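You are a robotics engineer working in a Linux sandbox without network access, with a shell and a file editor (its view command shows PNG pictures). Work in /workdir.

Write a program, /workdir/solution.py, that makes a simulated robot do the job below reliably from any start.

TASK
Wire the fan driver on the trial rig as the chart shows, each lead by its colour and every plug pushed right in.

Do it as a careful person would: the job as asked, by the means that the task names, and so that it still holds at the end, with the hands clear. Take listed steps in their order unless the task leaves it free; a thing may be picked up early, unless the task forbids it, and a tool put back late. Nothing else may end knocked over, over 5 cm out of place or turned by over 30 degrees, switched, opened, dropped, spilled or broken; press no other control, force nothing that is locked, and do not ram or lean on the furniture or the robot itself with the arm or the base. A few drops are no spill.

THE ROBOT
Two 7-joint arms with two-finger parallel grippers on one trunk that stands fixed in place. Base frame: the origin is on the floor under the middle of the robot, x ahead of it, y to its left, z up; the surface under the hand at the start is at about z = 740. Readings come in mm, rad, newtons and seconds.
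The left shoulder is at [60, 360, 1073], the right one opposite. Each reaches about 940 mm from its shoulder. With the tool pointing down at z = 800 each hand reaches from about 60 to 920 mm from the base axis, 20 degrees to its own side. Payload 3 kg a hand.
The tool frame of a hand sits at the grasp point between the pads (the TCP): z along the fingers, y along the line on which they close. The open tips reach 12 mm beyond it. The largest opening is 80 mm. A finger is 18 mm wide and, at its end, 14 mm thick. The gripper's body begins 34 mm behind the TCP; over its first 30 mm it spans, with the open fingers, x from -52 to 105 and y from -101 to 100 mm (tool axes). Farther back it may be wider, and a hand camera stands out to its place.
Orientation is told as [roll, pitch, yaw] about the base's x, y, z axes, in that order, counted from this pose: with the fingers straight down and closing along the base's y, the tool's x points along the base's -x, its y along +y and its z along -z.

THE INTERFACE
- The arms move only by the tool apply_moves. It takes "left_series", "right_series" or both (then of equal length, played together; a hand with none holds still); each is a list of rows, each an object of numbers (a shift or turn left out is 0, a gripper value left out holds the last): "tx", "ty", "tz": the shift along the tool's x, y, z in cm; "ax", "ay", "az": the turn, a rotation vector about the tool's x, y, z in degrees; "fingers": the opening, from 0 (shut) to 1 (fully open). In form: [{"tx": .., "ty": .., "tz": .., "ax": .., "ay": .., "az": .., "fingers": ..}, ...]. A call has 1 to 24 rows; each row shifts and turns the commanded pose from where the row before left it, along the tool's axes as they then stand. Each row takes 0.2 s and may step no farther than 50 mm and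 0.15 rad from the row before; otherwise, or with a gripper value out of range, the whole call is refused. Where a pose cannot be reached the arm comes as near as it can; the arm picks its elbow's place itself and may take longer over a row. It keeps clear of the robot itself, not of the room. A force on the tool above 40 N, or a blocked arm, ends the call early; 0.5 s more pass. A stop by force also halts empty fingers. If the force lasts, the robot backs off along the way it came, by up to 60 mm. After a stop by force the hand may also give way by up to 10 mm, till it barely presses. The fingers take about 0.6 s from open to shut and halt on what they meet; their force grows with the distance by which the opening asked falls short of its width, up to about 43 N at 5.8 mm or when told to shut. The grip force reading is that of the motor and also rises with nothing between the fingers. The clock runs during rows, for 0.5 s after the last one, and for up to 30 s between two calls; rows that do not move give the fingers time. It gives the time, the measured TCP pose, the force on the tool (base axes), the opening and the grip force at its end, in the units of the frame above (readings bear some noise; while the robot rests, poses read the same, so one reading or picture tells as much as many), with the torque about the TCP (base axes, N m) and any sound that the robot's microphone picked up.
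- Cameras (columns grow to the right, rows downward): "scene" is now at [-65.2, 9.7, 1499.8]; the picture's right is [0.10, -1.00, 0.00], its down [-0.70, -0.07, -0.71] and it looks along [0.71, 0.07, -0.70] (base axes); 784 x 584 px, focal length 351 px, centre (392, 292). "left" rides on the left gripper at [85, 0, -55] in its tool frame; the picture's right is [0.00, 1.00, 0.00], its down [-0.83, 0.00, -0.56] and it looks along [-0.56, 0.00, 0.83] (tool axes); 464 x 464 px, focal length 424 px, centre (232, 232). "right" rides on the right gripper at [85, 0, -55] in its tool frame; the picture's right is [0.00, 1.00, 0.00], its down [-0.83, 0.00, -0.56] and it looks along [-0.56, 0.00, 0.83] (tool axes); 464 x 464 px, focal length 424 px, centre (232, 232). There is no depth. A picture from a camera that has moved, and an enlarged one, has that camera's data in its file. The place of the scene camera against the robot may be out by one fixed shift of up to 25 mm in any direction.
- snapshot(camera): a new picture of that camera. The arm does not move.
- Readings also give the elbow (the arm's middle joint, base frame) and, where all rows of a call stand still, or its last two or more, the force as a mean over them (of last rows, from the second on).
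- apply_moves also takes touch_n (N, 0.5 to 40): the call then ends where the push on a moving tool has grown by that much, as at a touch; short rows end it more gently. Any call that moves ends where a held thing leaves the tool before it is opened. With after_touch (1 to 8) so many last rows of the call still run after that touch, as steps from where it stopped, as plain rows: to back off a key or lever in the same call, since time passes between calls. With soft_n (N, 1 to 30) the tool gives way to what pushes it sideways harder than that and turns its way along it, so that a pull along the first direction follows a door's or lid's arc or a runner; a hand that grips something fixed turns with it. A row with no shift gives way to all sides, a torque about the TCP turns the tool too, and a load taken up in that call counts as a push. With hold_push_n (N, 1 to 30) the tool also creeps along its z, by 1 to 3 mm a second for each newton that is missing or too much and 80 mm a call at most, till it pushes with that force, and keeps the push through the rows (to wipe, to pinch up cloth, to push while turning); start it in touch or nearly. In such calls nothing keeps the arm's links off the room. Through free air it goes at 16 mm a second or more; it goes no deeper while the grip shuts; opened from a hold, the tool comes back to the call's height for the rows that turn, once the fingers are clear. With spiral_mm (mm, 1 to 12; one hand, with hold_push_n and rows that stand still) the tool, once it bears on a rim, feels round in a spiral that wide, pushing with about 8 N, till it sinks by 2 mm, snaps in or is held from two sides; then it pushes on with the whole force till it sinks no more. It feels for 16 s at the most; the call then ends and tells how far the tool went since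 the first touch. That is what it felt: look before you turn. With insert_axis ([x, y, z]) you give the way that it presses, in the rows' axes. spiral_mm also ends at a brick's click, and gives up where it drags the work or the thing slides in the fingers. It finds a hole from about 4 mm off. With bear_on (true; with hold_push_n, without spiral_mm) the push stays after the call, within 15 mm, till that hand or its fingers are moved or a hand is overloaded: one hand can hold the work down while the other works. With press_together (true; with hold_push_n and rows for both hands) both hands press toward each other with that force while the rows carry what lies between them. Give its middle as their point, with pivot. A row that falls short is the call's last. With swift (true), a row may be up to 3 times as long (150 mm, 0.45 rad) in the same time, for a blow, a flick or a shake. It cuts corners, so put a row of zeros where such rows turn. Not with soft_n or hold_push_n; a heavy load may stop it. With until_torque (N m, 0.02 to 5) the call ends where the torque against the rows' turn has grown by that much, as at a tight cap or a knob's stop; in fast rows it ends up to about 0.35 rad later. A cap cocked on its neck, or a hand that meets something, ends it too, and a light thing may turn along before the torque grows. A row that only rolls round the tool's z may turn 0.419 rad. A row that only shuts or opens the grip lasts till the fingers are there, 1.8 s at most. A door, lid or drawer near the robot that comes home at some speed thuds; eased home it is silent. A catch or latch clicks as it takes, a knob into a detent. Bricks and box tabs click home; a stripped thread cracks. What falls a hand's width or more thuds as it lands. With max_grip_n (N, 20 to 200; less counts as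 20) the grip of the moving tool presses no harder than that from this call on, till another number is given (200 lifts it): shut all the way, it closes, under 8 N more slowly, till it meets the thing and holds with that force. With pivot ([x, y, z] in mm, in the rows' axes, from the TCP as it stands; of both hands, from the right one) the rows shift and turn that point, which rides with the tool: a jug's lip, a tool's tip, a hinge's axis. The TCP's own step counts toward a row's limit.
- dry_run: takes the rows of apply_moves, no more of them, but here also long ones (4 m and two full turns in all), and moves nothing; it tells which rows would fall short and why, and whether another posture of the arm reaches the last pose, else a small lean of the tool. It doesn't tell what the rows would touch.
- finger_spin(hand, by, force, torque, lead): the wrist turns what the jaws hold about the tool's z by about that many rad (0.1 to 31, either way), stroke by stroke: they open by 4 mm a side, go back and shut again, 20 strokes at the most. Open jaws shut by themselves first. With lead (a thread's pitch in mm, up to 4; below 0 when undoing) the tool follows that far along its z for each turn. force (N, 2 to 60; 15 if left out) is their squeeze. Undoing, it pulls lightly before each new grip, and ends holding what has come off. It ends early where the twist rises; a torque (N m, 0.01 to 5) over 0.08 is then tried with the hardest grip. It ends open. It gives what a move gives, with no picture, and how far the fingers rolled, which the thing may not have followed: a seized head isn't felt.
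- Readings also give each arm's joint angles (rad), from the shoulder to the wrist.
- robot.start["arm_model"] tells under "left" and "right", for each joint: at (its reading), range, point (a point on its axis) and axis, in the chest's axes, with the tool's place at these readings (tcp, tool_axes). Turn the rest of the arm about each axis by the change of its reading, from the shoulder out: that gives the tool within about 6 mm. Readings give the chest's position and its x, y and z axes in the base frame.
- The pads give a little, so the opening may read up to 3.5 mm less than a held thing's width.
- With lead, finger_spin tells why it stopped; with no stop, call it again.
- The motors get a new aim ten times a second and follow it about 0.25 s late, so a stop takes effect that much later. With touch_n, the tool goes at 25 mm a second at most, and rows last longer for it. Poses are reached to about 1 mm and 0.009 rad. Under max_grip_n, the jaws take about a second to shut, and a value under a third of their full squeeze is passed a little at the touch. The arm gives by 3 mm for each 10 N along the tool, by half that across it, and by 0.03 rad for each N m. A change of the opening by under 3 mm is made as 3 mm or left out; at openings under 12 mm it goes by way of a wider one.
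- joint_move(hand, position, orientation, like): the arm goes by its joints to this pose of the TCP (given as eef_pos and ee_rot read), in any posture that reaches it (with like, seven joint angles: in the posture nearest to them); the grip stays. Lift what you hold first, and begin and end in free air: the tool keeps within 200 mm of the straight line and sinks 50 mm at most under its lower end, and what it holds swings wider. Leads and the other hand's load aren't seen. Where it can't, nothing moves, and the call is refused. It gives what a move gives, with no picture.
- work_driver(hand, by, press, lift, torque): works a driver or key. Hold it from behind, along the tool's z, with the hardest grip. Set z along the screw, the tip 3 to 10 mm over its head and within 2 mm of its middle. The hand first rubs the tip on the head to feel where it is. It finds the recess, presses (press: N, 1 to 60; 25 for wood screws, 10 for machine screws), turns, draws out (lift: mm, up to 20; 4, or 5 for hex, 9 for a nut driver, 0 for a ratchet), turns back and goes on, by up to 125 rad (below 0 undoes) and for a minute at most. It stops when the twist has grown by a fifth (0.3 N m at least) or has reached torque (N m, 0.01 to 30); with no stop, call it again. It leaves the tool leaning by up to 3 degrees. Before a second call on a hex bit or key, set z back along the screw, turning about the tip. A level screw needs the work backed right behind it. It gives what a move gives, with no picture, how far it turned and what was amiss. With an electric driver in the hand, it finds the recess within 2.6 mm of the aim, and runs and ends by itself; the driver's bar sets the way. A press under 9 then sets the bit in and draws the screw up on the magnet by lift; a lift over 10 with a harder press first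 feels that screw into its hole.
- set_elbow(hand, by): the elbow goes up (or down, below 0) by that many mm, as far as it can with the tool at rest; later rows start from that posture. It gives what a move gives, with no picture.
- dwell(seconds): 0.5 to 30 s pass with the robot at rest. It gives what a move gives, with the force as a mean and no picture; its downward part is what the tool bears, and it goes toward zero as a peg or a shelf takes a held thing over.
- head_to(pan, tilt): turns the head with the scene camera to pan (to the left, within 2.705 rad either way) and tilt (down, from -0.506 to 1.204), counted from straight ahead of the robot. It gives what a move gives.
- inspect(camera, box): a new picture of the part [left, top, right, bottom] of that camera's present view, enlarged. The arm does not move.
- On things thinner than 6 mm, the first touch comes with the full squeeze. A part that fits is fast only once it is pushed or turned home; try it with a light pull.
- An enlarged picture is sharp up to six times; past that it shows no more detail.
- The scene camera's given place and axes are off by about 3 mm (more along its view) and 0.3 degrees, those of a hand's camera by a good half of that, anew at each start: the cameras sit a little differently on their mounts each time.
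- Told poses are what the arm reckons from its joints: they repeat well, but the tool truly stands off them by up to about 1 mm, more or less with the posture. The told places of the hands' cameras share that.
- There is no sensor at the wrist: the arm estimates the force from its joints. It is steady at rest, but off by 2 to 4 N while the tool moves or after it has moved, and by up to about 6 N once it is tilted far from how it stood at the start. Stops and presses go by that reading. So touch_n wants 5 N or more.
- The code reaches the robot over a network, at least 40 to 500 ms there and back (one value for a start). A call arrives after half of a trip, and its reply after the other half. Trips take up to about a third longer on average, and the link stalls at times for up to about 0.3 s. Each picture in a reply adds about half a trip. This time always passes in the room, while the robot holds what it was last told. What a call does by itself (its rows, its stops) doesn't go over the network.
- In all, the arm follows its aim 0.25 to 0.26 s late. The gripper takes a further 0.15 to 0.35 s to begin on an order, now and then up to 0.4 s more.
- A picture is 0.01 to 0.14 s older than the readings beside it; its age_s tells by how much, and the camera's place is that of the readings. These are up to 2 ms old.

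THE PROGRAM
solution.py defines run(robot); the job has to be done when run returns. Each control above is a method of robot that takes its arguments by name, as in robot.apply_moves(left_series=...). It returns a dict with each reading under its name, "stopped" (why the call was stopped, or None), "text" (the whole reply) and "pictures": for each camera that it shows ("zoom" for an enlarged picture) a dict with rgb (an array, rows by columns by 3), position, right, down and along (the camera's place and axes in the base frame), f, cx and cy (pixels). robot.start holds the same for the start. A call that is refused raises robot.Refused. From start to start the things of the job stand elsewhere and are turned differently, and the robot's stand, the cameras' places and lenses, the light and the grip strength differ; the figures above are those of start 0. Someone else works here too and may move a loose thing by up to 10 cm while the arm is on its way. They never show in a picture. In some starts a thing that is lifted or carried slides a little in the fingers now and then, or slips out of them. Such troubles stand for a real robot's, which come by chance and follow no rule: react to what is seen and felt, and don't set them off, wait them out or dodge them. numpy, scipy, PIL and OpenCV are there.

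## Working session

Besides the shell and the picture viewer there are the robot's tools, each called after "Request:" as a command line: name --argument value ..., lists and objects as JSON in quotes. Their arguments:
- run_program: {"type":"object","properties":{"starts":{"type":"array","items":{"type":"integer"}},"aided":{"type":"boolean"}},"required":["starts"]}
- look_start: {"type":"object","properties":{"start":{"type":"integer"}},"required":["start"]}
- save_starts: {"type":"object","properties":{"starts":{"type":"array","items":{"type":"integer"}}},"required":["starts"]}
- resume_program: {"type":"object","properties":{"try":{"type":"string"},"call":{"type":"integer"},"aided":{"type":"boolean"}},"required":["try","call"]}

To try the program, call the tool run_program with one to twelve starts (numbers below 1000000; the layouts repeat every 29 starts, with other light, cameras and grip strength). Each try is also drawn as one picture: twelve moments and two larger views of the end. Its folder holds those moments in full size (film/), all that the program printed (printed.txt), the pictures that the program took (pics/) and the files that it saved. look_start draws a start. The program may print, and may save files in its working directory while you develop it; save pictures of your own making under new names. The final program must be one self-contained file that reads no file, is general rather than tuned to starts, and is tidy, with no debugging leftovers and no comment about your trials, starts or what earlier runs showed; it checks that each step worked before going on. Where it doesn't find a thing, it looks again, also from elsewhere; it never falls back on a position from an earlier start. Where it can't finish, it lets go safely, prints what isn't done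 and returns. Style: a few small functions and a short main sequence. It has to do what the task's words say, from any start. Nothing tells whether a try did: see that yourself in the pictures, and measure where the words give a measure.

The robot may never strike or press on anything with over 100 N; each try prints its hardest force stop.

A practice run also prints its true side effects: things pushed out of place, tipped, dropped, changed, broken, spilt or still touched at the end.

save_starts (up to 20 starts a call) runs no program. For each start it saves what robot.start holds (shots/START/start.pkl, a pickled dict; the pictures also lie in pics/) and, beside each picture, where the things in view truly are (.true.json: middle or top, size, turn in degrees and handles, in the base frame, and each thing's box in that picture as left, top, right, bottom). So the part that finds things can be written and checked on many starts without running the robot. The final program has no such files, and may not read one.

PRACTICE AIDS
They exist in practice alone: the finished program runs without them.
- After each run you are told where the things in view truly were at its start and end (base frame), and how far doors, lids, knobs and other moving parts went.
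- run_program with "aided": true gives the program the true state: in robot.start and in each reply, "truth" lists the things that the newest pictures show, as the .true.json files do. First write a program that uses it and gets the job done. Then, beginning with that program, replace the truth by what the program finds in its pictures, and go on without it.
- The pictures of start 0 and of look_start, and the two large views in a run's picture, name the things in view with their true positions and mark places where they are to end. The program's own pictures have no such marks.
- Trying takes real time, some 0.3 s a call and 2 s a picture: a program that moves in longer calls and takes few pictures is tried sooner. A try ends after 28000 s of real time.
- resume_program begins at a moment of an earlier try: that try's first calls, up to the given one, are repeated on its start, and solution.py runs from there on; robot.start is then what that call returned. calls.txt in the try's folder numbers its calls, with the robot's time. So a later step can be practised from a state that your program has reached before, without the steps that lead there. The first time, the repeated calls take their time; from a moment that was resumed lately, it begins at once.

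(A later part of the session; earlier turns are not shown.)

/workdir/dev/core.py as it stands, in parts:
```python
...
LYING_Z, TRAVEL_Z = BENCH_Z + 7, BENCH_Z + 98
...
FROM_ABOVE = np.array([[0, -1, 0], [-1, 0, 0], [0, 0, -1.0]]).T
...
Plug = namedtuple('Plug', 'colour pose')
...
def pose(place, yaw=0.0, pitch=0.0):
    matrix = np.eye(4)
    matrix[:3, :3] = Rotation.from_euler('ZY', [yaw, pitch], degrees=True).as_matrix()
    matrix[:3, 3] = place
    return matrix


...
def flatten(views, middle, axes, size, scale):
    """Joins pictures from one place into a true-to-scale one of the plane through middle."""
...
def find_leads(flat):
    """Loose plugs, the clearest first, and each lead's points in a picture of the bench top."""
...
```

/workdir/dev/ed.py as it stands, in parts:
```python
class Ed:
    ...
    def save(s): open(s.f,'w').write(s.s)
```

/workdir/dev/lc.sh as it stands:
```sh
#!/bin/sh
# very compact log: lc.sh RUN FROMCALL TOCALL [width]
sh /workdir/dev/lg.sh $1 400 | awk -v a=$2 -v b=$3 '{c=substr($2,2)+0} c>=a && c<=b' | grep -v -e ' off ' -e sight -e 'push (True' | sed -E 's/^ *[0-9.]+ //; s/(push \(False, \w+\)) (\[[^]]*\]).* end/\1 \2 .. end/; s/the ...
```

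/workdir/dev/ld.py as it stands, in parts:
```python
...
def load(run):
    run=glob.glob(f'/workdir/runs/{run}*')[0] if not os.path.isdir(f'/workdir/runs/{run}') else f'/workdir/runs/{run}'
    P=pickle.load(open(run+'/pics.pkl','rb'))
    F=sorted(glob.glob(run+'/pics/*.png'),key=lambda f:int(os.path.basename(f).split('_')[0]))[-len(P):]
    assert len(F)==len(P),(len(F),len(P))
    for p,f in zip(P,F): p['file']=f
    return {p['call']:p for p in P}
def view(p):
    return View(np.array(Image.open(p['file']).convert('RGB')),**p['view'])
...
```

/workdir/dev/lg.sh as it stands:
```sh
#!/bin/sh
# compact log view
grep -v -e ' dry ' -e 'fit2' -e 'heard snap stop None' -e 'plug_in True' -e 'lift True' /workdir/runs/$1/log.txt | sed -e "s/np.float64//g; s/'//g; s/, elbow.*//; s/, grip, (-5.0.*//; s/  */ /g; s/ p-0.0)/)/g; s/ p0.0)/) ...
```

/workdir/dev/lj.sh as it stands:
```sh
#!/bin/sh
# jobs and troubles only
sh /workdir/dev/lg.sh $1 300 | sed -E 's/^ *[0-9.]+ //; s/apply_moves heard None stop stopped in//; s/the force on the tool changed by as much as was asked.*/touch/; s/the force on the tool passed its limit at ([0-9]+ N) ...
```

Request:
run_program --starts '[100,101,102,103,104,105,106,107,108,109,110,111]' --aided true

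```text
start 100: the program ran to its end; ended at 572 s after 408 calls; force stops 0; side effects: none; picture: runs/030_start100/film.png
truly, at the start (base frame, mm): red lead middle [682.0, 220.0, 743.0]; red plug middle [649.0, 474.0, 747.0], turned -174.0 degrees; red plug middle [718.0, -33.0, 747.0], turned 9.0 degrees; blue lead middle [616.0, 192.0, 744.0]; blue plug middle [495.0, 330.0, 747.0], turned 78.0 degrees; blue plug middle [627.0, -14.0, 747.0], turned 179.0 degrees; green lead middle [545.0, 158.0, 743.0]; green plug middle [562.0, 409.0, 747.0], turned 176.0 degrees; green plug middle [530.0, -92.0, 747.0], turned -3.0 degrees; yellow lead middle [650.0, 178.0, 743.0]; yellow plug middle [603.0, 474.0, 747.0], turned 6.0 degrees; yellow plug middle [683.0, -118.0, 747.0], turned 176.0 degrees
truly, at the end (base frame, mm): red lead middle [643.0, 296.0, 758.0]; red plug middle [746.0, 455.0, 774.0], turned -88.0 degrees; red plug middle [746.0, 177.0, 774.0], turned -90.0 degrees; blue lead middle [657.0, 79.0, 759.0]; blue plug middle [746.0, 123.0, 774.0], turned -91.0 degrees; blue plug middle [746.0, -40.0, 774.0], turned 89.0 degrees; green lead middle [647.0, 198.0, 753.0]; green plug middle [746.0, 335.0, 774.0], turned 65.0 degrees; green plug middle [746.0, 69.0, 774.0], turned -91.0 degrees; yellow lead middle [640.0, 68.0, 752.0]; yellow plug middle [746.0, 231.0, 774.0], turned -76.0 degrees; yellow plug middle [746.0, -160.0, 774.0], turned -92.0 degrees
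jobs 12 laid 4 takefail 0 press 0 noclick 0 pins 0 drags 0 pulls 0 closefail 0 infail 0 stops 0 clock 571 real 886

start 101: the program ran to its end; ended at 522 s after 380 calls; force stops 0; side effects: none; picture: runs/030_start101/film.png
truly, at the start (base frame, mm): red lead middle [675.0, 95.0, 743.0]; red plug middle [679.0, 352.0, 747.0], turned 179.0 degrees; red plug middle [681.0, -161.0, 747.0], turned 6.0 degrees; blue lead middle [624.0, 6.0, 743.0]; blue plug middle [653.0, 220.0, 747.0], turned 173.0 degrees; blue plug middle [607.0, -210.0, 747.0], turned -6.0 degrees; green lead middle [642.0, -39.0, 743.0]; green plug middle [597.0, 207.0, 747.0], turned 7.0 degrees; green plug middle [692.0, -284.0, 747.0], turned -168.0 degrees; yellow lead middle [539.0, -11.0, 743.0]; yellow plug middle [556.0, 290.0, 747.0], turned -3.0 degrees; yellow plug middle [520.0, -311.0, 747.0], turned 176.0 degrees
truly, at the end (base frame, mm): red lead middle [641.0, 138.0, 755.0]; red plug middle [746.0, 305.0, 774.0], turned 72.0 degrees; red plug middle [746.0, 27.0, 774.0], turned 92.0 degrees; blue lead middle [646.0, -84.0, 755.0]; blue plug middle [746.0, -27.0, 774.0], turned -91.0 degrees; blue plug middle [746.0, -190.0, 774.0], turned -102.0 degrees; green lead middle [630.0, 49.0, 752.0]; green plug middle [746.0, 185.0, 774.0], turned -78.0 degrees; green plug middle [746.0, -81.0, 774.0], turned -92.0 degrees; yellow lead middle [621.0, -114.0, 754.0]; yellow plug middle [746.0, 81.0, 774.0], turned -91.0 degrees; yellow plug middle [746.0, -310.0, 774.0], turned -92.0 degrees
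jobs 11 laid 3 takefail 0 press 0 noclick 0 pins 0 drags 0 pulls 0 closefail 0 infail 0 stops 0 clock 522 real 737

start 102: the program ran to its end; ended at 648 s after 419 calls; force stops 0; side effects: none; picture: runs/030_start102/film.png
truly, at the start (base frame, mm): red lead middle [719.0, 4.0, 743.0]; red plug middle [695.0, 256.0, 747.0], turned -173.0 degrees; red plug middle [688.0, -245.0, 747.0], turned -8.0 degrees; blue lead middle [710.0, -139.0, 743.0]; blue plug middle [644.0, 65.0, 747.0], turned 58.0 degrees; blue plug middle [737.0, -353.0, 747.0], turned 175.0 degrees; green lead middle [635.0, -74.0, 743.0]; green plug middle [607.0, 176.0, 747.0], turned -18.0 degrees; green plug middle [660.0, -324.0, 747.0], turned 16.0 degrees; yellow lead middle [589.0, -8.0, 743.0]; yellow plug middle [634.0, 290.0, 747.0], turned -8.0 degrees; yellow plug middle [543.0, -305.0, 747.0], turned 171.0 degrees
truly, at the end (base frame, mm): red lead middle [678.0, 119.0, 760.0]; red plug middle [746.0, 304.0, 774.0], turned -90.0 degrees; red plug middle [746.0, 27.0, 774.0], turned 89.0 degrees; blue lead middle [650.0, -78.0, 761.0]; blue plug middle [746.0, -27.0, 774.0], turned -75.0 degrees; blue plug middle [746.0, -190.0, 774.0], turned 117.0 degrees; green lead middle [631.0, 46.0, 754.0]; green plug middle [746.0, 185.0, 774.0], turned -50.0 degrees; green plug middle [746.0, -81.0, 774.0], turned -95.0 degrees; yellow lead middle [626.0, -101.0, 751.0]; yellow plug middle [746.0, 81.0, 774.0], turned -65.0 degrees; yellow plug middle [746.0, -310.0, 774.0], turned -92.0 degrees
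jobs 13 laid 5 takefail 0 press 0 noclick 0 pins 0 drags 0 pulls 0 closefail 0 infail 0 stops 0 clock 647 real 939

start 103: the program ran to its end; ended at 557 s after 417 calls; force stops 0; side effects: none; picture: runs/030_start103/film.png
truly, at the start (base frame, mm): red lead middle [676.0, 74.0, 743.0]; red plug middle [688.0, 330.0, 747.0], turned 177.0 degrees; red plug middle [666.0, -182.0, 747.0], turned -2.0 degrees; blue lead middle [625.0, 168.0, 743.0]; blue plug middle [628.0, 382.0, 747.0], turned -3.0 degrees; blue plug middle [617.0, -47.0, 747.0], turned 172.0 degrees; green lead middle [639.0, 298.0, 743.0]; green plug middle [678.0, 543.0, 747.0], turned 170.0 degrees; green plug middle [594.0, 57.0, 747.0], turned 1.0 degrees; yellow lead middle [489.0, 167.0, 743.0]; yellow plug middle [498.0, 468.0, 747.0], turned -1.0 degrees; yellow plug middle [478.0, -134.0, 747.0], turned 177.0 degrees
truly, at the end (base frame, mm): red lead middle [637.0, 305.0, 757.0]; red plug middle [746.0, 455.0, 773.0], turned -91.0 degrees; red plug middle [746.0, 177.0, 774.0], turned 90.0 degrees; blue lead middle [644.0, 66.0, 755.0]; blue plug middle [746.0, 123.0, 774.0], turned 20.0 degrees; blue plug middle [746.0, -40.0, 774.0], turned -91.0 degrees; green lead middle [635.0, 217.0, 753.0]; green plug middle [746.0, 335.0, 773.0], turned -79.0 degrees; green plug middle [746.0, 69.0, 774.0], turned -100.0 degrees; yellow lead middle [623.0, 38.0, 753.0]; yellow plug middle [746.0, 231.0, 774.0], turned -84.0 degrees; yellow plug middle [746.0, -160.0, 774.0], turned -97.0 degrees
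jobs 12 laid 4 takefail 0 press 0 noclick 0 pins 0 drags 0 pulls 0 closefail 0 infail 0 stops 0 clock 556 real 811

start 104: the program ran to its end; ended at 724 s after 498 calls; force stops 0; side effects: none; picture: runs/030_start104/film.png
truly, at the start (base frame, mm): red lead middle [655.0, 78.0, 743.0]; red plug middle [641.0, 334.0, 747.0], turned -178.0 degrees; red plug middle [670.0, -177.0, 747.0], turned 4.0 degrees; blue lead middle [643.0, -89.0, 743.0]; blue plug middle [666.0, 126.0, 747.0], turned -21.0 degrees; blue plug middle [623.0, -305.0, 747.0], turned 175.0 degrees; green lead middle [632.0, 175.0, 744.0]; green plug middle [674.0, 423.0, 747.0], turned 173.0 degrees; green plug middle [610.0, -74.0, 747.0], turned 2.0 degrees; yellow lead middle [540.0, 159.0, 743.0]; yellow plug middle [481.0, 454.0, 747.0], turned 12.0 degrees; yellow plug middle [597.0, -137.0, 747.0], turned -168.0 degrees
truly, at the end (base frame, mm): red lead middle [587.0, 197.0, 753.0]; red plug middle [696.0, 355.0, 774.0], turned -85.0 degrees; red plug middle [696.0, 77.0, 774.0], turned -90.0 degrees; blue lead middle [601.0, -25.0, 756.0]; blue plug middle [696.0, 23.0, 774.0], turned 85.0 degrees; blue plug middle [696.0, -140.0, 774.0], turned -91.0 degrees; green lead middle [581.0, 100.0, 752.0]; green plug middle [696.0, 235.0, 774.0], turned 77.0 degrees; green plug middle [696.0, -31.0, 774.0], turned 95.0 degrees; yellow lead middle [581.0, -43.0, 752.0]; yellow plug middle [696.0, 131.0, 774.0], turned -86.0 degrees; yellow plug middle [696.0, -260.0, 774.0], turned -95.0 degrees
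jobs 15 laid 7 takefail 0 press 0 noclick 0 pins 0 drags 0 pulls 0 closefail 0 infail 0 stops 1 clock 723 real 1071

start 105: the program ran to its end; ended at 849 s after 543 calls; force stops 0; side effects: none; picture: runs/030_start105/film.png
truly, at the start (base frame, mm): red lead middle [678.0, 94.0, 743.0]; red plug middle [671.0, 350.0, 747.0], turned -179.0 degrees; red plug middle [687.0, -163.0, 747.0], turned 3.0 degrees; blue lead middle [635.0, -95.0, 744.0]; blue plug middle [692.0, 112.0, 747.0], turned -23.0 degrees; blue plug middle [580.0, -303.0, 747.0], turned -167.0 degrees; green lead middle [609.0, -72.0, 744.0]; green plug middle [590.0, 178.0, 747.0], turned -177.0 degrees; green plug middle [654.0, -317.0, 747.0], turned 9.0 degrees; yellow lead middle [606.0, -97.0, 742.0]; yellow plug middle [632.0, 203.0, 747.0], turned -5.0 degrees; yellow plug middle [579.0, -397.0, 747.0], turned 174.0 degrees
truly, at the end (base frame, mm): red lead middle [673.0, 120.0, 757.0]; red plug middle [746.0, 305.0, 774.0], turned 35.0 degrees; red plug middle [746.0, 27.0, 774.0], turned 91.0 degrees; blue lead middle [653.0, -72.0, 757.0]; blue plug middle [746.0, -27.0, 774.0], turned -87.0 degrees; blue plug middle [746.0, -189.0, 774.0], turned -96.0 degrees; green lead middle [641.0, 22.0, 756.0]; green plug middle [746.0, 185.0, 774.0], turned -90.0 degrees; green plug middle [746.0, -82.0, 774.0], turned -89.0 degrees; yellow lead middle [629.0, -120.0, 754.0]; yellow plug middle [746.0, 81.0, 774.0], turned -90.0 degrees; yellow plug middle [746.0, -310.0, 774.0], turned -90.0 degrees
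jobs 15 laid 6 takefail 0 press 0 noclick 0 pins 0 drags 1 pulls 0 closefail 0 infail 2 stops 2 clock 848 real 1345

start 106: the program ran to its end; ended at 748 s after 530 calls; force stops 1, the hardest at 44 N; side effects: none; picture: runs/030_start106/film.png
truly, at the start (base frame, mm): red lead middle [625.0, 235.0, 743.0]; red plug middle [638.0, 490.0, 747.0], turned 177.0 degrees; red plug middle [598.0, -19.0, 747.0], turned -28.0 degrees; blue lead middle [593.0, 120.0, 743.0]; blue plug middle [549.0, 332.0, 747.0], turned 8.0 degrees; blue plug middle [635.0, -92.0, 747.0], turned -169.0 degrees; green lead middle [523.0, 185.0, 743.0]; green plug middle [499.0, 435.0, 747.0], turned -175.0 degrees; green plug middle [546.0, -65.0, 747.0], turned 5.0 degrees; yellow lead middle [531.0, 205.0, 743.0]; yellow plug middle [592.0, 499.0, 747.0], turned -11.0 degrees; yellow plug middle [469.0, -90.0, 747.0], turned 168.0 degrees
truly, at the end (base frame, mm): red lead middle [601.0, 277.0, 757.0]; red plug middle [696.0, 455.0, 774.0], turned 90.0 degrees; red plug middle [696.0, 177.0, 774.0], turned 91.0 degrees; blue lead middle [597.0, 71.0, 756.0]; blue plug middle [696.0, 123.0, 774.0], turned -85.0 degrees; blue plug middle [696.0, -40.0, 774.0], turned -89.0 degrees; green lead middle [585.0, 224.0, 754.0]; green plug middle [696.0, 335.0, 774.0], turned -82.0 degrees; green plug middle [696.0, 69.0, 774.0], turned 95.0 degrees; yellow lead middle [591.0, 53.0, 750.0]; yellow plug middle [696.0, 231.0, 774.0], turned -83.0 degrees; yellow plug middle [696.0, -161.0, 774.0], turned 97.0 degrees
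jobs 16 laid 5 takefail 0 press 2 noclick 2 pins 2 drags 0 pulls 0 closefail 0 infail 1 stops 3 clock 748 real 1230

start 107: the program ran to its end; ended at 782 s after 502 calls; force stops 0; side effects: none; picture: runs/030_start107/film.png
truly, at the start (base frame, mm): red lead middle [650.0, 107.0, 743.0]; red plug middle [659.0, 364.0, 747.0], turned 177.0 degrees; red plug middle [642.0, -149.0, 747.0], turned -1.0 degrees; blue lead middle [600.0, -119.0, 743.0]; blue plug middle [600.0, 97.0, 747.0], turned 172.0 degrees; blue plug middle [600.0, -336.0, 747.0], turned 5.0 degrees; green lead middle [555.0, 106.0, 743.0]; green plug middle [604.0, 352.0, 747.0], turned 168.0 degrees; green plug middle [525.0, -143.0, 747.0], turned -2.0 degrees; yellow lead middle [499.0, -139.0, 743.0]; yellow plug middle [433.0, 154.0, 747.0], turned 13.0 degrees; yellow plug middle [563.0, -434.0, 747.0], turned -168.0 degrees
truly, at the end (base frame, mm): red lead middle [609.0, 119.0, 759.0]; red plug middle [696.0, 304.0, 774.0], turned 91.0 degrees; red plug middle [696.0, 27.0, 774.0], turned -89.0 degrees; blue lead middle [604.0, -68.0, 763.0]; blue plug middle [696.0, -27.0, 774.0], turned -92.0 degrees; blue plug middle [696.0, -189.0, 774.0], turned -94.0 degrees; green lead middle [594.0, 70.0, 755.0]; green plug middle [696.0, 185.0, 774.0], turned -4.0 degrees; green plug middle [696.0, -81.0, 774.0], turned -91.0 degrees; yellow lead middle [584.0, -114.0, 757.0]; yellow plug middle [696.0, 81.0, 774.0], turned -88.0 degrees; yellow plug middle [696.0, -310.0, 774.0], turned -93.0 degrees
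jobs 16 laid 8 takefail 0 press 0 noclick 0 pins 0 drags 0 pulls 0 closefail 0 infail 1 stops 0 clock 781 real 1195

start 108: the program ran to its end; ended at 627 s after 420 calls; force stops 0; side effects: none; picture: runs/030_start108/film.png
truly, at the start (base frame, mm): red lead middle [689.0, -16.0, 743.0]; red plug middle [678.0, 239.0, 747.0], turned 178.0 degrees; red plug middle [706.0, -272.0, 747.0], turned 5.0 degrees; blue lead middle [669.0, 58.0, 743.0]; blue plug middle [664.0, 271.0, 747.0], turned -8.0 degrees; blue plug middle [717.0, -152.0, 747.0], turned -146.0 degrees; green lead middle [597.0, 134.0, 743.0]; green plug middle [622.0, 385.0, 747.0], turned 174.0 degrees; green plug middle [575.0, -116.0, 747.0], turned -5.0 degrees; yellow lead middle [510.0, 37.0, 743.0]; yellow plug middle [484.0, 338.0, 747.0], turned 5.0 degrees; yellow plug middle [534.0, -263.0, 747.0], turned -176.0 degrees
truly, at the end (base frame, mm): red lead middle [638.0, 196.0, 756.0]; red plug middle [746.0, 355.0, 774.0], turned 91.0 degrees; red plug middle [746.0, 77.0, 774.0], turned 29.0 degrees; blue lead middle [650.0, -26.0, 755.0]; blue plug middle [746.0, 23.0, 774.0], turned -85.0 degrees; green lead middle [637.0, 124.0, 755.0]; green plug middle [746.0, 235.0, 773.0], turned -75.0 degrees; yellow lead middle [623.0, -64.0, 752.0]; yellow plug middle [746.0, -260.0, 774.0], turned -96.0 degrees
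jobs 12 laid 4 takefail 0 press 0 noclick 0 pins 0 drags 0 pulls 0 closefail 0 infail 0 stops 0 clock 626 real 858

start 109: the program ran to its end; ended at 632 s after 443 calls; force stops 0; side effects: none; picture: runs/030_start109/film.png
truly, at the start (base frame, mm): red lead middle [652.0, 213.0, 744.0]; red plug middle [658.0, 469.0, 747.0], turned 178.0 degrees; red plug middle [660.0, -43.0, 747.0], turned 1.0 degrees; blue lead middle [627.0, -71.0, 743.0]; blue plug middle [675.0, 139.0, 747.0], turned -9.0 degrees; blue plug middle [566.0, -278.0, 747.0], turned 163.0 degrees; green lead middle [581.0, 40.0, 743.0]; green plug middle [536.0, 286.0, 747.0], turned -170.0 degrees; green plug middle [649.0, -199.0, 747.0], turned 25.0 degrees; yellow lead middle [566.0, 123.0, 743.0]; yellow plug middle [570.0, 424.0, 747.0], turned 0.0 degrees; yellow plug middle [559.0, -178.0, 747.0], turned 179.0 degrees
truly, at the end (base frame, mm): red lead middle [578.0, 268.0, 754.0]; red plug middle [696.0, 405.0, 774.0], turned -87.0 degrees; red plug middle [696.0, 127.0, 774.0], turned -90.0 degrees; blue lead middle [588.0, -5.0, 756.0]; blue plug middle [696.0, 73.0, 774.0], turned 87.0 degrees; blue plug middle [696.0, -90.0, 774.0], turned -113.0 degrees; green lead middle [582.0, 143.0, 753.0]; green plug middle [696.0, 285.0, 774.0], turned 86.0 degrees; green plug middle [696.0, 19.0, 774.0], turned 93.0 degrees; yellow lead middle [584.0, 0.0, 751.0]; yellow plug middle [696.0, 181.0, 774.0], turned -85.0 degrees; yellow plug middle [696.0, -210.0, 774.0], turned -90.0 degrees
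jobs 14 laid 6 takefail 0 press 0 noclick 0 pins 0 drags 0 pulls 0 closefail 0 infail 0 stops 0 clock 632 real 1010

start 110: the program ran to its end; ended at 606 s after 397 calls; force stops 0; side effects: none; picture: runs/030_start110/film.png
truly, at the start (base frame, mm): red lead middle [632.0, 106.0, 743.0]; red plug middle [628.0, 350.0, 747.0], turned -17.0 degrees; red plug middle [636.0, -141.0, 747.0], turned 171.0 degrees; blue lead middle [623.0, 88.0, 743.0]; blue plug middle [676.0, 298.0, 747.0], turned 163.0 degrees; blue plug middle [566.0, -120.0, 747.0], turned -3.0 degrees; green lead middle [524.0, 95.0, 743.0]; green plug middle [561.0, 343.0, 747.0], turned 170.0 degrees; green plug middle [529.0, -150.0, 747.0], turned 17.0 degrees; yellow lead middle [475.0, 27.0, 743.0]; yellow plug middle [471.0, 329.0, 747.0], turned 1.0 degrees; yellow plug middle [477.0, -274.0, 747.0], turned -180.0 degrees
truly, at the end (base frame, mm): red lead middle [635.0, 240.0, 761.0]; red plug middle [696.0, 405.0, 774.0], turned 89.0 degrees; red plug middle [696.0, 127.0, 774.0], turned 90.0 degrees; blue lead middle [638.0, 55.0, 760.0]; blue plug middle [696.0, 74.0, 774.0], turned -36.0 degrees; blue plug middle [696.0, -90.0, 774.0], turned -92.0 degrees; green lead middle [580.0, 153.0, 753.0]; green plug middle [696.0, 285.0, 774.0], turned -40.0 degrees; green plug middle [696.0, 19.0, 774.0], turned 97.0 degrees; yellow lead middle [573.0, -15.0, 753.0]; yellow plug middle [696.0, 181.0, 774.0], turned -88.0 degrees; yellow plug middle [696.0, -210.0, 774.0], turned -93.0 degrees
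jobs 11 laid 3 takefail 0 press 0 noclick 0 pins 0 drags 0 pulls 0 closefail 0 infail 0 stops 0 clock 605 real 877

start 111: the program ran to its end; ended at 887 s after 520 calls; force stops 0; side effects: none; picture: runs/030_start111/film.png
truly, at the start (base frame, mm): red lead middle [621.0, 64.0, 743.0]; red plug middle [624.0, 320.0, 747.0], turned 179.0 degrees; red plug middle [621.0, -192.0, 747.0], turned 0.0 degrees; blue lead middle [669.0, -89.0, 743.0]; blue plug middle [659.0, 126.0, 747.0], turned 174.0 degrees; blue plug middle [678.0, -306.0, 747.0], turned 7.0 degrees; green lead middle [550.0, 176.0, 743.0]; green plug middle [605.0, 421.0, 747.0], turned 167.0 degrees; green plug middle [496.0, -70.0, 747.0], turned -12.0 degrees; yellow lead middle [508.0, 61.0, 743.0]; yellow plug middle [547.0, 360.0, 747.0], turned -7.0 degrees; yellow plug middle [468.0, -237.0, 747.0], turned 172.0 degrees
truly, at the end (base frame, mm): red lead middle [588.0, 192.0, 756.0]; red plug middle [696.0, 355.0, 774.0], turned -89.0 degrees; red plug middle [696.0, 77.0, 774.0], turned -89.0 degrees; blue lead middle [593.0, -68.0, 774.0]; blue plug middle [696.0, -140.0, 774.0], turned 90.0 degrees; green lead middle [589.0, 124.0, 753.0]; green plug middle [696.0, 235.0, 774.0], turned -87.0 degrees; green plug middle [696.0, -31.0, 774.0], turned -92.0 degrees; yellow lead middle [577.0, -48.0, 752.0]; yellow plug middle [696.0, 131.0, 774.0], turned 30.0 degrees; yellow plug middle [696.0, -260.0, 774.0], turned 99.0 degrees
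jobs 18 laid 9 takefail 1 press 0 noclick 0 pins 0 drags 0 pulls 0 closefail 0 infail 0 stops 1 clock 886 real 1294
```

```bash
cd /workdir; for s in 105 106 111; do echo == $s; sh dev/lj.sh 030_start$s; done; for s in 108 111; do grep SURVEY runs/030_start$s/log.txt | tail -1; done; ls runs/030_start108/film
```

```text
== 105
c26 l blue, (-66 112 y78), END1, room -6)
c39 laid (-223 113 749 y85 p-0) gap 26.1
c47 r red, (-72 -162 y-88), END0, room 48)
c60 laid (-211 -133 749 y-82 p0) gap 26.1
c68 l red, (-87 343 y97), END1, room 99)
c81 laid (-165 341 750 y73 p0) gap 26.1
c89 l blue, (-224 115 y81), s4, insert, room 27)
c126 r red, (-212 -151 y-113), s3, insert, room 15)
c163 r blue, (-181 -292 y-107), s6, insert, room 3)
c204 r yellow, (-78 -178 y-11), LEAD0, room -23 COVERED)
c212 slid [-199 -166 774.8] gap 2.3
c231 !! apply_moves heard thud stop None
c242 l red, (-152 248 y77), s0, insert, room 49)
c269 plug_in False
c273 laid (-128 250 750 y85 p-0) gap 12.5
c281 r green, (-111 -318 y-85), s5, insert, room 90)
c317 l green, (-192 182 y89), TOP0, room -9)
c330 laid (-237 136 750 y81 p0) gap 12.5
c338 l green, (-236 139 y62), s1, insert, room 17)
c365 sight None
c365 plug_in False
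c369 laid (-235 124 750 y85 p0) gap 12.9
c377 r yellow, (-43 -420 y95), s7, insert, room 99)
c413 l green, (-233 125 y34), s1, insert, room 26)
c460 r yellow, (-255 -234 y77), s2, insert, room 99)
c497 l red, (-121 276 y29), s0, insert, room 99)
c542 JOB None
== 106
c26 l red, (-71 339 y87), END1, room 13)
c39 laid (-177 324 749 y83 p0) gap 26.0
c47 r blue, (-73 -241 y-78), END0, room 49)
c60 laid (-128 -256 748 y-85 p0) gap 26.0
c68 r green, (-163 -214 y-85), s5, insert, room 7)
c105 l yellow, (-118 348 y78), s2, insert, room 19)
c140 l blue, (-163 169 y104), TOP0, room -12)
c153 laid (-247 125 749 y66 p0) gap 12.7
c160 l blue, (-258 142 y88), s4, insert, room 24)
c196 r red, (-113 -180 y-80), s3, insert, room 3)
c233 l green, (-213 295 y80), s1, insert, room 10)
c271 push (False, True)
c285 push (True, False) [-48 183 781.1] -44.6/-1,-1,-1 -42.0/0,-2,-1 -41.0/6,-2,-1 -40.7/1
c292 l red, (-170 321 y90), s0, insert, room 99)
c328 r yellow, (-239 -234 y-98), s7, insert, room 49)
c373 r blue, (-137 -232 y-67), PIN0, room -30 COVERED)
c382 slid [-105 -296 761.1] gap 3.9
c389 r blue, (-118 -255 y-74), PIN0, room -28 COVERED)
c398 slid [-106 -277 760.4] gap 3.9
c405 r blue, (-117 -251 y-74), s6, insert, room -29 COVERED)
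c421 !!  row 3 (right hand): LIMIT 44 N
c421 sight None
c421 plug_in False
c425 laid (-118 -248 750 y-74) gap 12.7
c433 r yellow, (-14 -309 774 y0), s7, press, room 75)
c461 push (False, True)
c468 r blue, (-119 -250 y-65), TOP0, room -8)
c481 laid (-187 -190 749 y-85 p-0) gap 12.7
c489 r blue, (-191 -196 y-49), s6, insert, room 23)
c530 JOB None
== 111
c26 r blue, (-30 -354 y-87), END0, room 85)
c39 laid (-128 -339 750 y-83 p-0) gap 25.9
c46 l blue, (-48 76 y93), END1, room 20)
c59 laid (-140 17 748 y78 p-0) gap 25.9
c67 l red, (-85 270 y89), END1, room 19)
c80 laid (-224 241 749 y81 p-0) gap 25.9
c87 r red, (-84 -230 y-90), END0, room -8)
c100 laid (-141 -229 750 y-80 p0) gap 25.9
c107 r green, (-213 -119 y-102), TOP0, room -7)
c120 laid (-248 1 750 y-68 p0) gap 12.6
c128 l green, (-107 361 y100), TOP0, room 26)
c141 laid (-236 376 749 y71 p-0) gap 12.6
c148 r green, (-278 -40 y-108), s5, insert, room 32)
c185 l green, (-217 308 y99), s1, insert, room 15)
c222 l blue, (-140 27 y63), TOP0, room -0)
c235 laid (-251 -1 748 y85 p-0) gap 12.6
c244 r blue, (-257 27 y128), s4, insert, room 3)
c281 r red, (-124 -166 y-75), s3, insert, room 10)
c318 r blue, (-53 -136 y-129), END6, room 40)
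c326 take False gap 0 z 760.5
c333 r blue, (-32 -152 y-95), END0, room 53)
c346 laid (-142 -45 752 y-74 p0) gap 25.9
c354 l yellow, (-161 310 y83), s2, insert, room 85)
c390 l red, (-248 204 y35), s0, insert, room 71)
c429 r yellow, (-240 -302 y-96), s7, insert, room 99)
c466 r blue, (-124 -54 y-125), TOP1, room 19)
c477 laid (-127 -55 748 y-55 p0) gap 12.6
c484 r blue, (-118 -53 y-104), s6, insert, room 8)
c520 JOB None
 625.7 c420  SURVEY  | in 0:-0.7,0.2 1:-0.9,-0.0 2:-0.5,-0.3 3:-0.0,0.0 4:-0.6,0.4 5:-0.6,0.4 6:-0.1,0.2 7:-0.3,0.1
 885.9 c520  SURVEY  | in 0:-0.2,0.2 1:-0.4,0.1 2:0.0,-0.0 3:0.2,-0.2 4:-0.1,0.0 5:0.0,0.4 6:0.1,0.0 7:0.3,0.0
00_0s.png
01_18s.png
02_42s.png
03_82s.png
04_115s.png
05_148s.png
06_192s.png
07_241s.png
08_299s.png
09_424s.png
10_526s.png
11_627s.png
```

View /workdir/runs/030_start108/film.png

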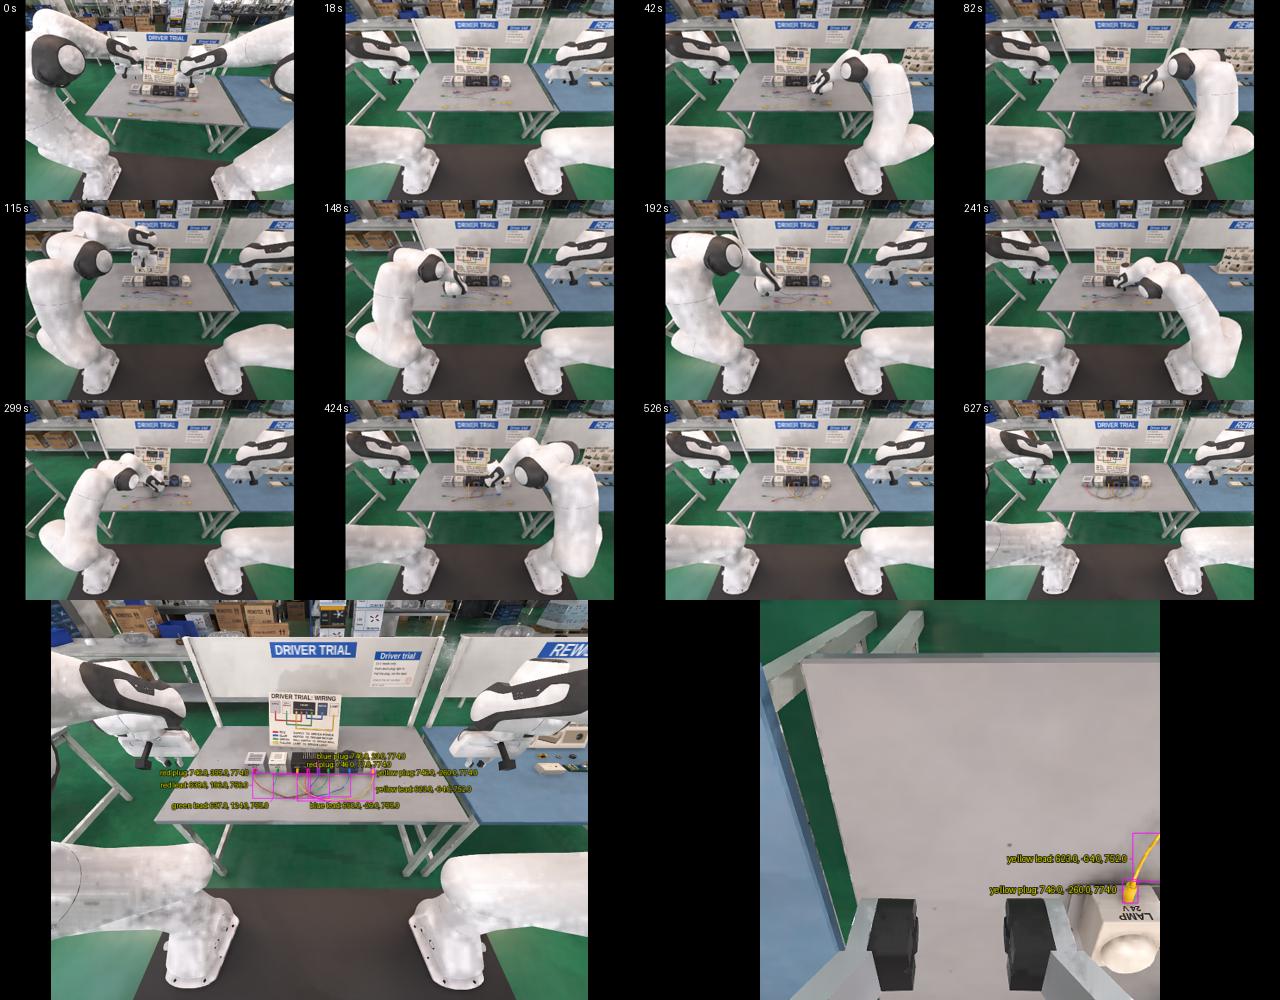

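```bash
cd /workdir; sh dev/lc.sh 030_start105 200 275 | cut -c1-200; echo; sh dev/lc.sh 030_start106 370 470 | cut -c1-200; cat dev/t30.py
```

```text
c203 SURVEY r(-145 339 y85) y(-121 205 y87) y(-11 -288 y-102) g(-171 177 y82) g(-102 -314 y-73) 
c204 JOB (right, yellow, (-78.3 -178.1 y-11) None, LEAD0, room -23 COVERED)
c212 !!  row 7 (right hand): touch
c212 slid [-199.9 -166.6 774.8] gap 2.3
c214 !!  row 3 (right hand): touch
c231 !! apply_moves heard thud stop None
c241 SURVEY r(-152 249 y77) y(-254 -230 y82) y(-47 -422 y94) g(-182 174 y101) g(-108 -317 y-84) 
c242 JOB (left, red, (-152.2 248.9 y77) 0, insert, room 49)
c269 held (0.0 3.5 -2.9 y-0 p-3.7) score 1.04 true [-53.7 290.4 828. ] t93 vs [-51.8 294.3 827.6]
c269 plug_in False
c273 laid (-128.5 250.1 750.2 y85 p-0.2) gap 12.5

c372 SURVEY b(-138 -232 y-67) 
c373 JOB (right, blue, (-137.5 -232.3 y-67) None, PIN0, room -30 COVERED)
c382 slid [-105.4 -296.6 761.1] gap 3.9
c388 SURVEY b(-118 -255 y-74) 
c389 JOB (right, blue, (-118.1 -255.4 y-74) None, PIN0, room -28 COVERED)
c398 slid [-106.6 -277.1 760.4] gap 3.9
c404 SURVEY b(-117 -252 y-74) 
c405 JOB (right, blue, (-117.3 -251.8 y-74) 6, insert, room -29 COVERED)
c421 !!  row 3 (right hand): LIMIT 44 N
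c421 plug_in False
c423 !!  row 5 (right hand): touch
c425 laid (-118.0 -248.3 750.4 y-74) gap 12.7
c432 SURVEY b(-120 -250 y-66) 
c433 JOB (right, yellow, (-14.7 -309.5 774.0 y0) 7, press, room 75)
c437 PRESS
c442 !!  row 1 (right hand): the held thing left the tool; the commanded pose is now the measured one
c461 push (False, True) [ -47.3 -310.6 779.2] .. end [ -35.1 -311.1 775.6]
c467 SURVEY b(-120 -250 y-65) 
c468 JOB (right, blue, (-119.6 -250.3 y-65) None, TOP0, room -8)
import sys
from ld import *
P=load(sys.argv[1]); x0,y0=float(sys.argv[2]),float(sys.argv[3]); ims=[]
for c in map(int,sys.argv[4:]):
    c=max(k for k in P if k<=c)
    if P[c]['camera']=='scene':
        cs=[k for k,p in P.items() if p['camera']=='scene' and c-2<=k<=c]
        im=flatten([view(P[k]) for k in cs],(x0,y0,LYING_Z),FROM_ABOVE,(400,300),1).rgb.copy()
    else: im=cv2.resize(view(P[c]).rgb,(400,400))[:300].copy()
    cv2.putText(im,str(c),(5,20),0,0.7,(255,0,255),2); ims.append(im)
while len(ims)%4: ims.append(ims[0]*0)
Image.fromarray(np.vstack([np.hstack(ims[k:k+4]) for k in range(0,len(ims),4)])).save('a.png')
```

```bash
cd /workdir/dev; python3 t30.py 030_start105 -130 -260 162 203 208 241 && cp a.png b1.png; python3 t30.py 030_start106 -130 -240 327 372 388 404 432 467 488 529 && python3 -c "
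from PIL import Image; import numpy as np
Image.fromarray(np.vstack([np.array(Image.open('b1.png')),np.array(Image.open('a.png'))])).save('a.png')"; sed -n 205,240p ../runs/030_start105/calls.txt | cut -c1-150 | head -30
```

```text
205 332.3 s apply_moves
206 334.0 s apply_moves
207 337.5 s apply_moves
208 338.8 s dwell
209 339.8 s apply_moves
210 341.7 s apply_moves
211 347.3 s apply_moves
212 349.6 s apply_moves
213 351.4 s apply_moves
214 354.3 s apply_moves
215 356.9 s apply_moves
216 364.6 s apply_moves
217 367.1 s apply_moves
218 367.7 s inspect
219 368.0 s inspect
220 368.4 s inspect
221 371.0 s apply_moves
222 372.2 s dwell
223 372.5 s snapshot
224 374.3 s apply_moves
225 375.6 s dwell
226 375.8 s snapshot
227 377.6 s apply_moves
228 378.8 s dwell
229 379.1 s snapshot
230 382.1 s apply_moves
231 385.4 s apply_moves
232 386.6 s dwell
233 386.9 s snapshot
234 388.7 s apply_moves
```

View /workdir/dev/a.png

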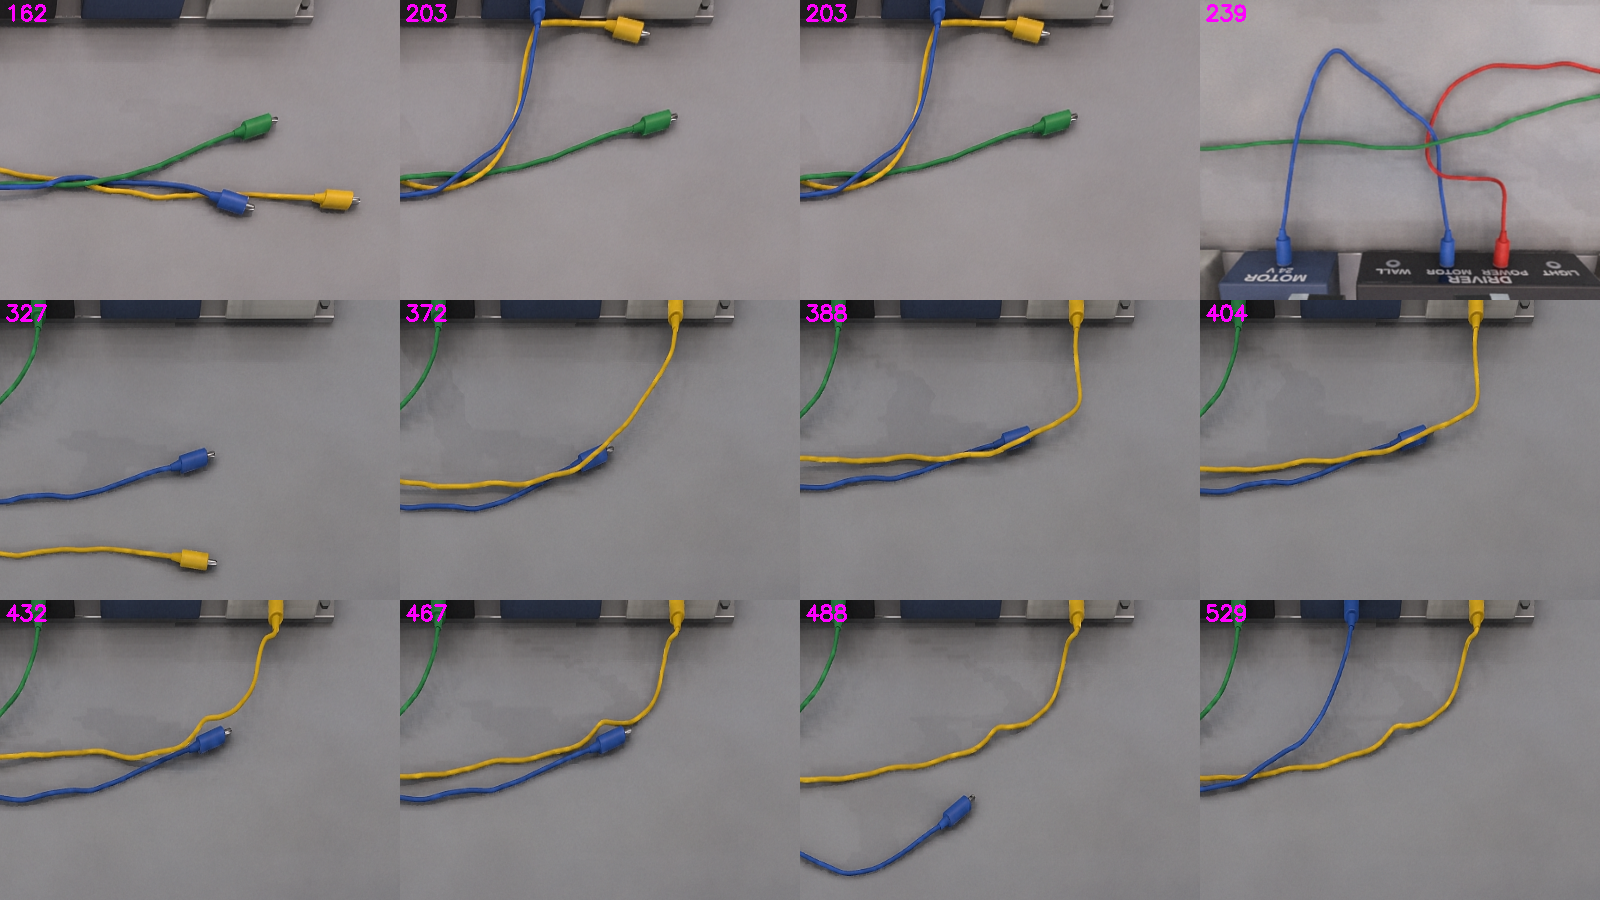

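```bash
cd /workdir/dev; cat ld.py; python3 - <<'E'
from ld import *
P=load('030_start105')
ims=[]
for c in [k for k in P if 215<=k<=240 and k in (218,219,220,223,226,229,233,236)]:
    im=cv2.resize(view(P[c]).rgb,(400,330)).copy(); cv2.putText(im,str(c)+P[c]['camera'],(5,20),0,0.7,(255,0,255),2); ims.append(im)
while len(ims)%4: ims.append(ims[0]*0)
Image.fromarray(np.vstack([np.hstack(ims[k:k+4]) for k in range(0,len(ims),4)])).save('a.png')
E
grep -n -E ' c2(0[4-9]|1[0-9]|2[0-9]|3[01]) ' ../runs/030_start105/log.txt | cut -c1-170; ls ../runs/030_start105/film
```

```text
import sys,pickle,time,glob,os; sys.path.insert(0,'/workdir/dev')
from core import *
import core
from v import tile
from PIL import Image
np.set_printoptions(precision=1,suppress=True,linewidth=200)
def load(run):
    run=glob.glob(f'/workdir/runs/{run}*')[0] if not os.path.isdir(f'/workdir/runs/{run}') else f'/workdir/runs/{run}'
    P=pickle.load(open(run+'/pics.pkl','rb'))
    F=sorted(glob.glob(run+'/pics/*.png'),key=lambda f:int(os.path.basename(f).split('_')[0]))[-len(P):]
    assert len(F)==len(P),(len(F),len(P))
    for p,f in zip(P,F): p['file']=f
    return {p['call']:p for p in P}
def view(p):
    return View(np.array(Image.open(p['file']).convert('RGB')),**p['view'])
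def PP(m): return '(%.1f %.1f %.1f y%.1f p%.1f)' % (*m[:3, 3], yaw_of(m), np.degrees(-np.arcsin(m[2, 0])))
def draw(v,T,col=(255,255,255),im=None):
    im=v.rgb.copy() if im is None else im
    turn=np.arange(32)*np.pi/16
    for x in(-13,13):
        r=v.project(apply(T,np.c_[np.full(32,x),7*np.cos(turn),7*np.sin(turn)]))
        cv2.polylines(im,[(r*16).astype(np.int32)],True,col,1,cv2.LINE_AA,4)
    return im
def true(p,colour,near):
    ps=[t for t in p['truth'] if t['name']==colour+' plug']
    c=apply(inv(p['frame']),[t['centre'] for t in ps]); k=norm(c-near,axis=1).argmin(); return c[k],ps[k]
67: 326.6 c204  JOB ('right', 'yellow', '(-78.3 -178.1 747.0 y-11 p0.0)', 'socket', None, ' LEAD0', 'room -23 COVERED')
68: 332.3 c205    close (-78.3 -178.1 747.0 y-11 p0.0) true [ -11.9 -289.7  747. ] t90
69: 341.7 c210    take True gap 2.3 z 752.7
70: 347.3 c212     !! apply_moves heard None stop stopped in row 7 (right hand): the force on the tool changed by as much as was asked; the commanded pose now lies on the
71: 349.6 c212     off right [6.2 0.1 0.5] ang 0.4 F [ 3.5  0.2 -0.3]
72: 349.6 c212    slid [-199.9 -166.6  774.8] gap 2.3
73: 351.4 c214     !! apply_moves heard None stop stopped in row 3 (right hand): the force on the tool changed by as much as was asked; the commanded pose now lies on the
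74: 354.3 c214     off right [   2.5   -2.1 -127.5] ang 0.5 F [ 8.4 -1.9 -3.9]
75: 356.9 c215     off right [-3.1  3.3  2. ] ang 1.2 F [-0.1 -1.8 -0.8]
76: 364.6 c216     off right [-4.5  1.1  1.4] ang 1.0 F [-0.3 -1.  -0.7]
77: 382.1 c231     !! apply_moves heard thud stop None
00_0s.png
01_31s.png
02_55s.png
03_97s.png
04_158s.png
05_202s.png
06_280s.png
07_347s.png
08_479s.png
09_664s.png
10_736s.png
11_849s.png
```

View /workdir/dev/a.png

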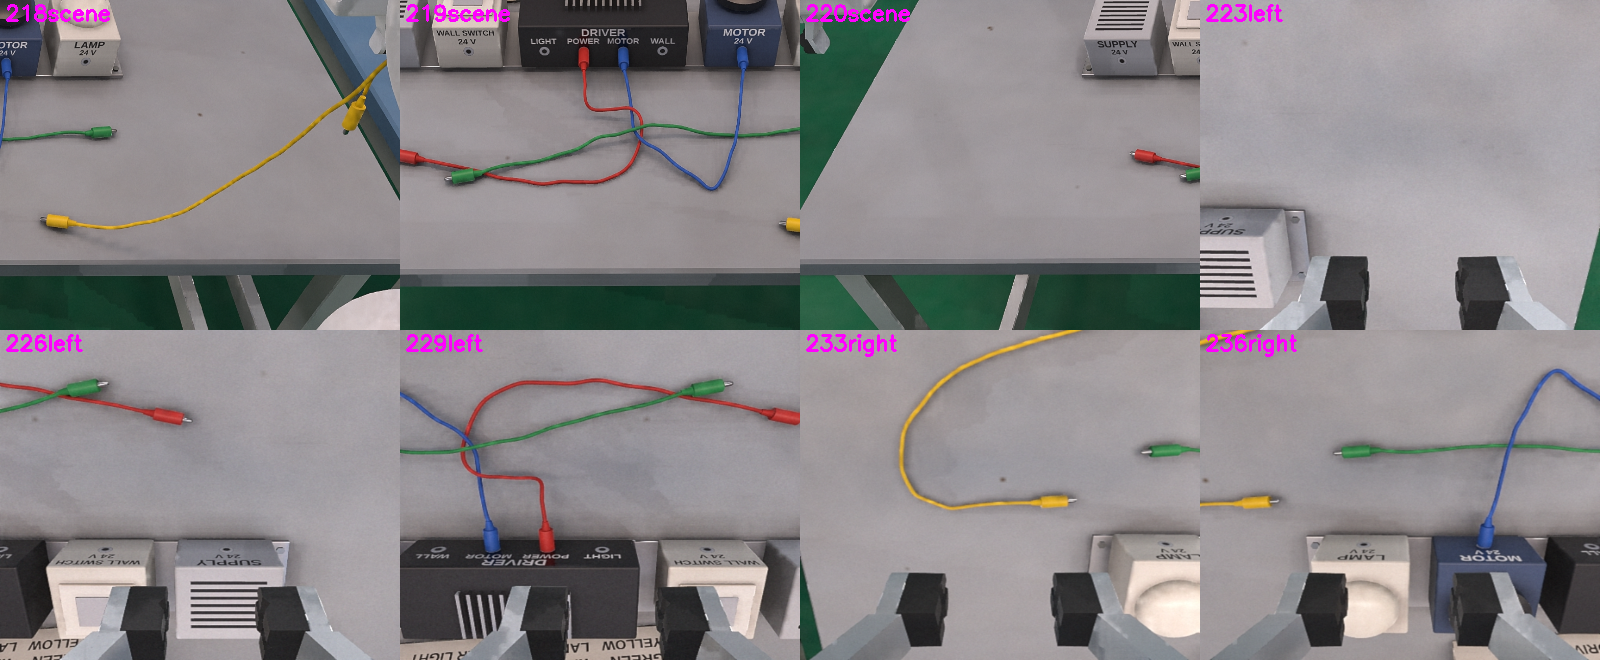

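```bash
cd /workdir/dev; cat > t40.py <<'E'
import re
from ld import *
out=[]
for run in sorted(os.listdir('/workdir/runs')):
    if run[:3] not in ('021','023','024','029','030'): continue
    try: P=load(run)
    except Exception as e: continue
    L=open(f'/workdir/runs/{run}/log.txt').read().split('\n')
    S=sorted(c for c,p in P.items() if 'bench' in p)
    for l in L:
        m=re.search(r"c(\d+) +JOB \('(\w+)', '(\w+)', '\((\S+) (\S+) \S+ y(\S+) .*'socket', (\d), ' insert'",l)
        if not m: continue
        c=int(m.group(1)); a=max(s for s in S if s<=c); nx=[s for s in S if s>c]
        if not nx: continue
        sc=max(k for k,p in P.items() if k<=a and p['camera']=='scene')
        vs=[view(P[k]) for k in (sc-2,sc-1,sc)]
        _,cables=find_leads(flatten(vs,(-150,0,LYING_Z),FROM_ABOVE,(1260,340),1))
        b=P[a]['bench']; loose=[Plug(*p) for p in b['loose']]; fitted={k:Plug(*p) for k,p in b['fitted'].items()}
        plug=min((p for p in loose if p.colour==m.group(3)),key=lambda p:norm(p.pose[:2,3]-[float(m.group(4)),float(m.group(5))]))
        after=[Plug(*p) for p in P[nx[0]]['bench']['loose']]
        out.append(dict(run=run,call=c,nxt=nx[0],loose=[tuple(p) for p in loose],fitted={k:tuple(p) for k,p in fitted.items()},cables={k:v.astype(np.float32) for k,v in cables.items()},plug=[i for i,p in enumerate(loose) if p is plug][0],socket=int(m.group(7)),after=[tuple(p) for p in after]))
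    print(run,end=' ',flush=True)
pickle.dump(out,open('ins.pkl','wb'))
E
timeout 560 python3 t40.py | tail -c 200; ls -la ins.pkl
```

```text
start51 029_start59 029_start63 029_start64 030_start100 030_start101 030_start102 030_start103 030_start104 030_start105 030_start106 030_start107 030_start108 030_start109 030_start110 030_start111 -rw-r--r-- 1 agent agent 23083461 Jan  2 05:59 ins.pkl
```

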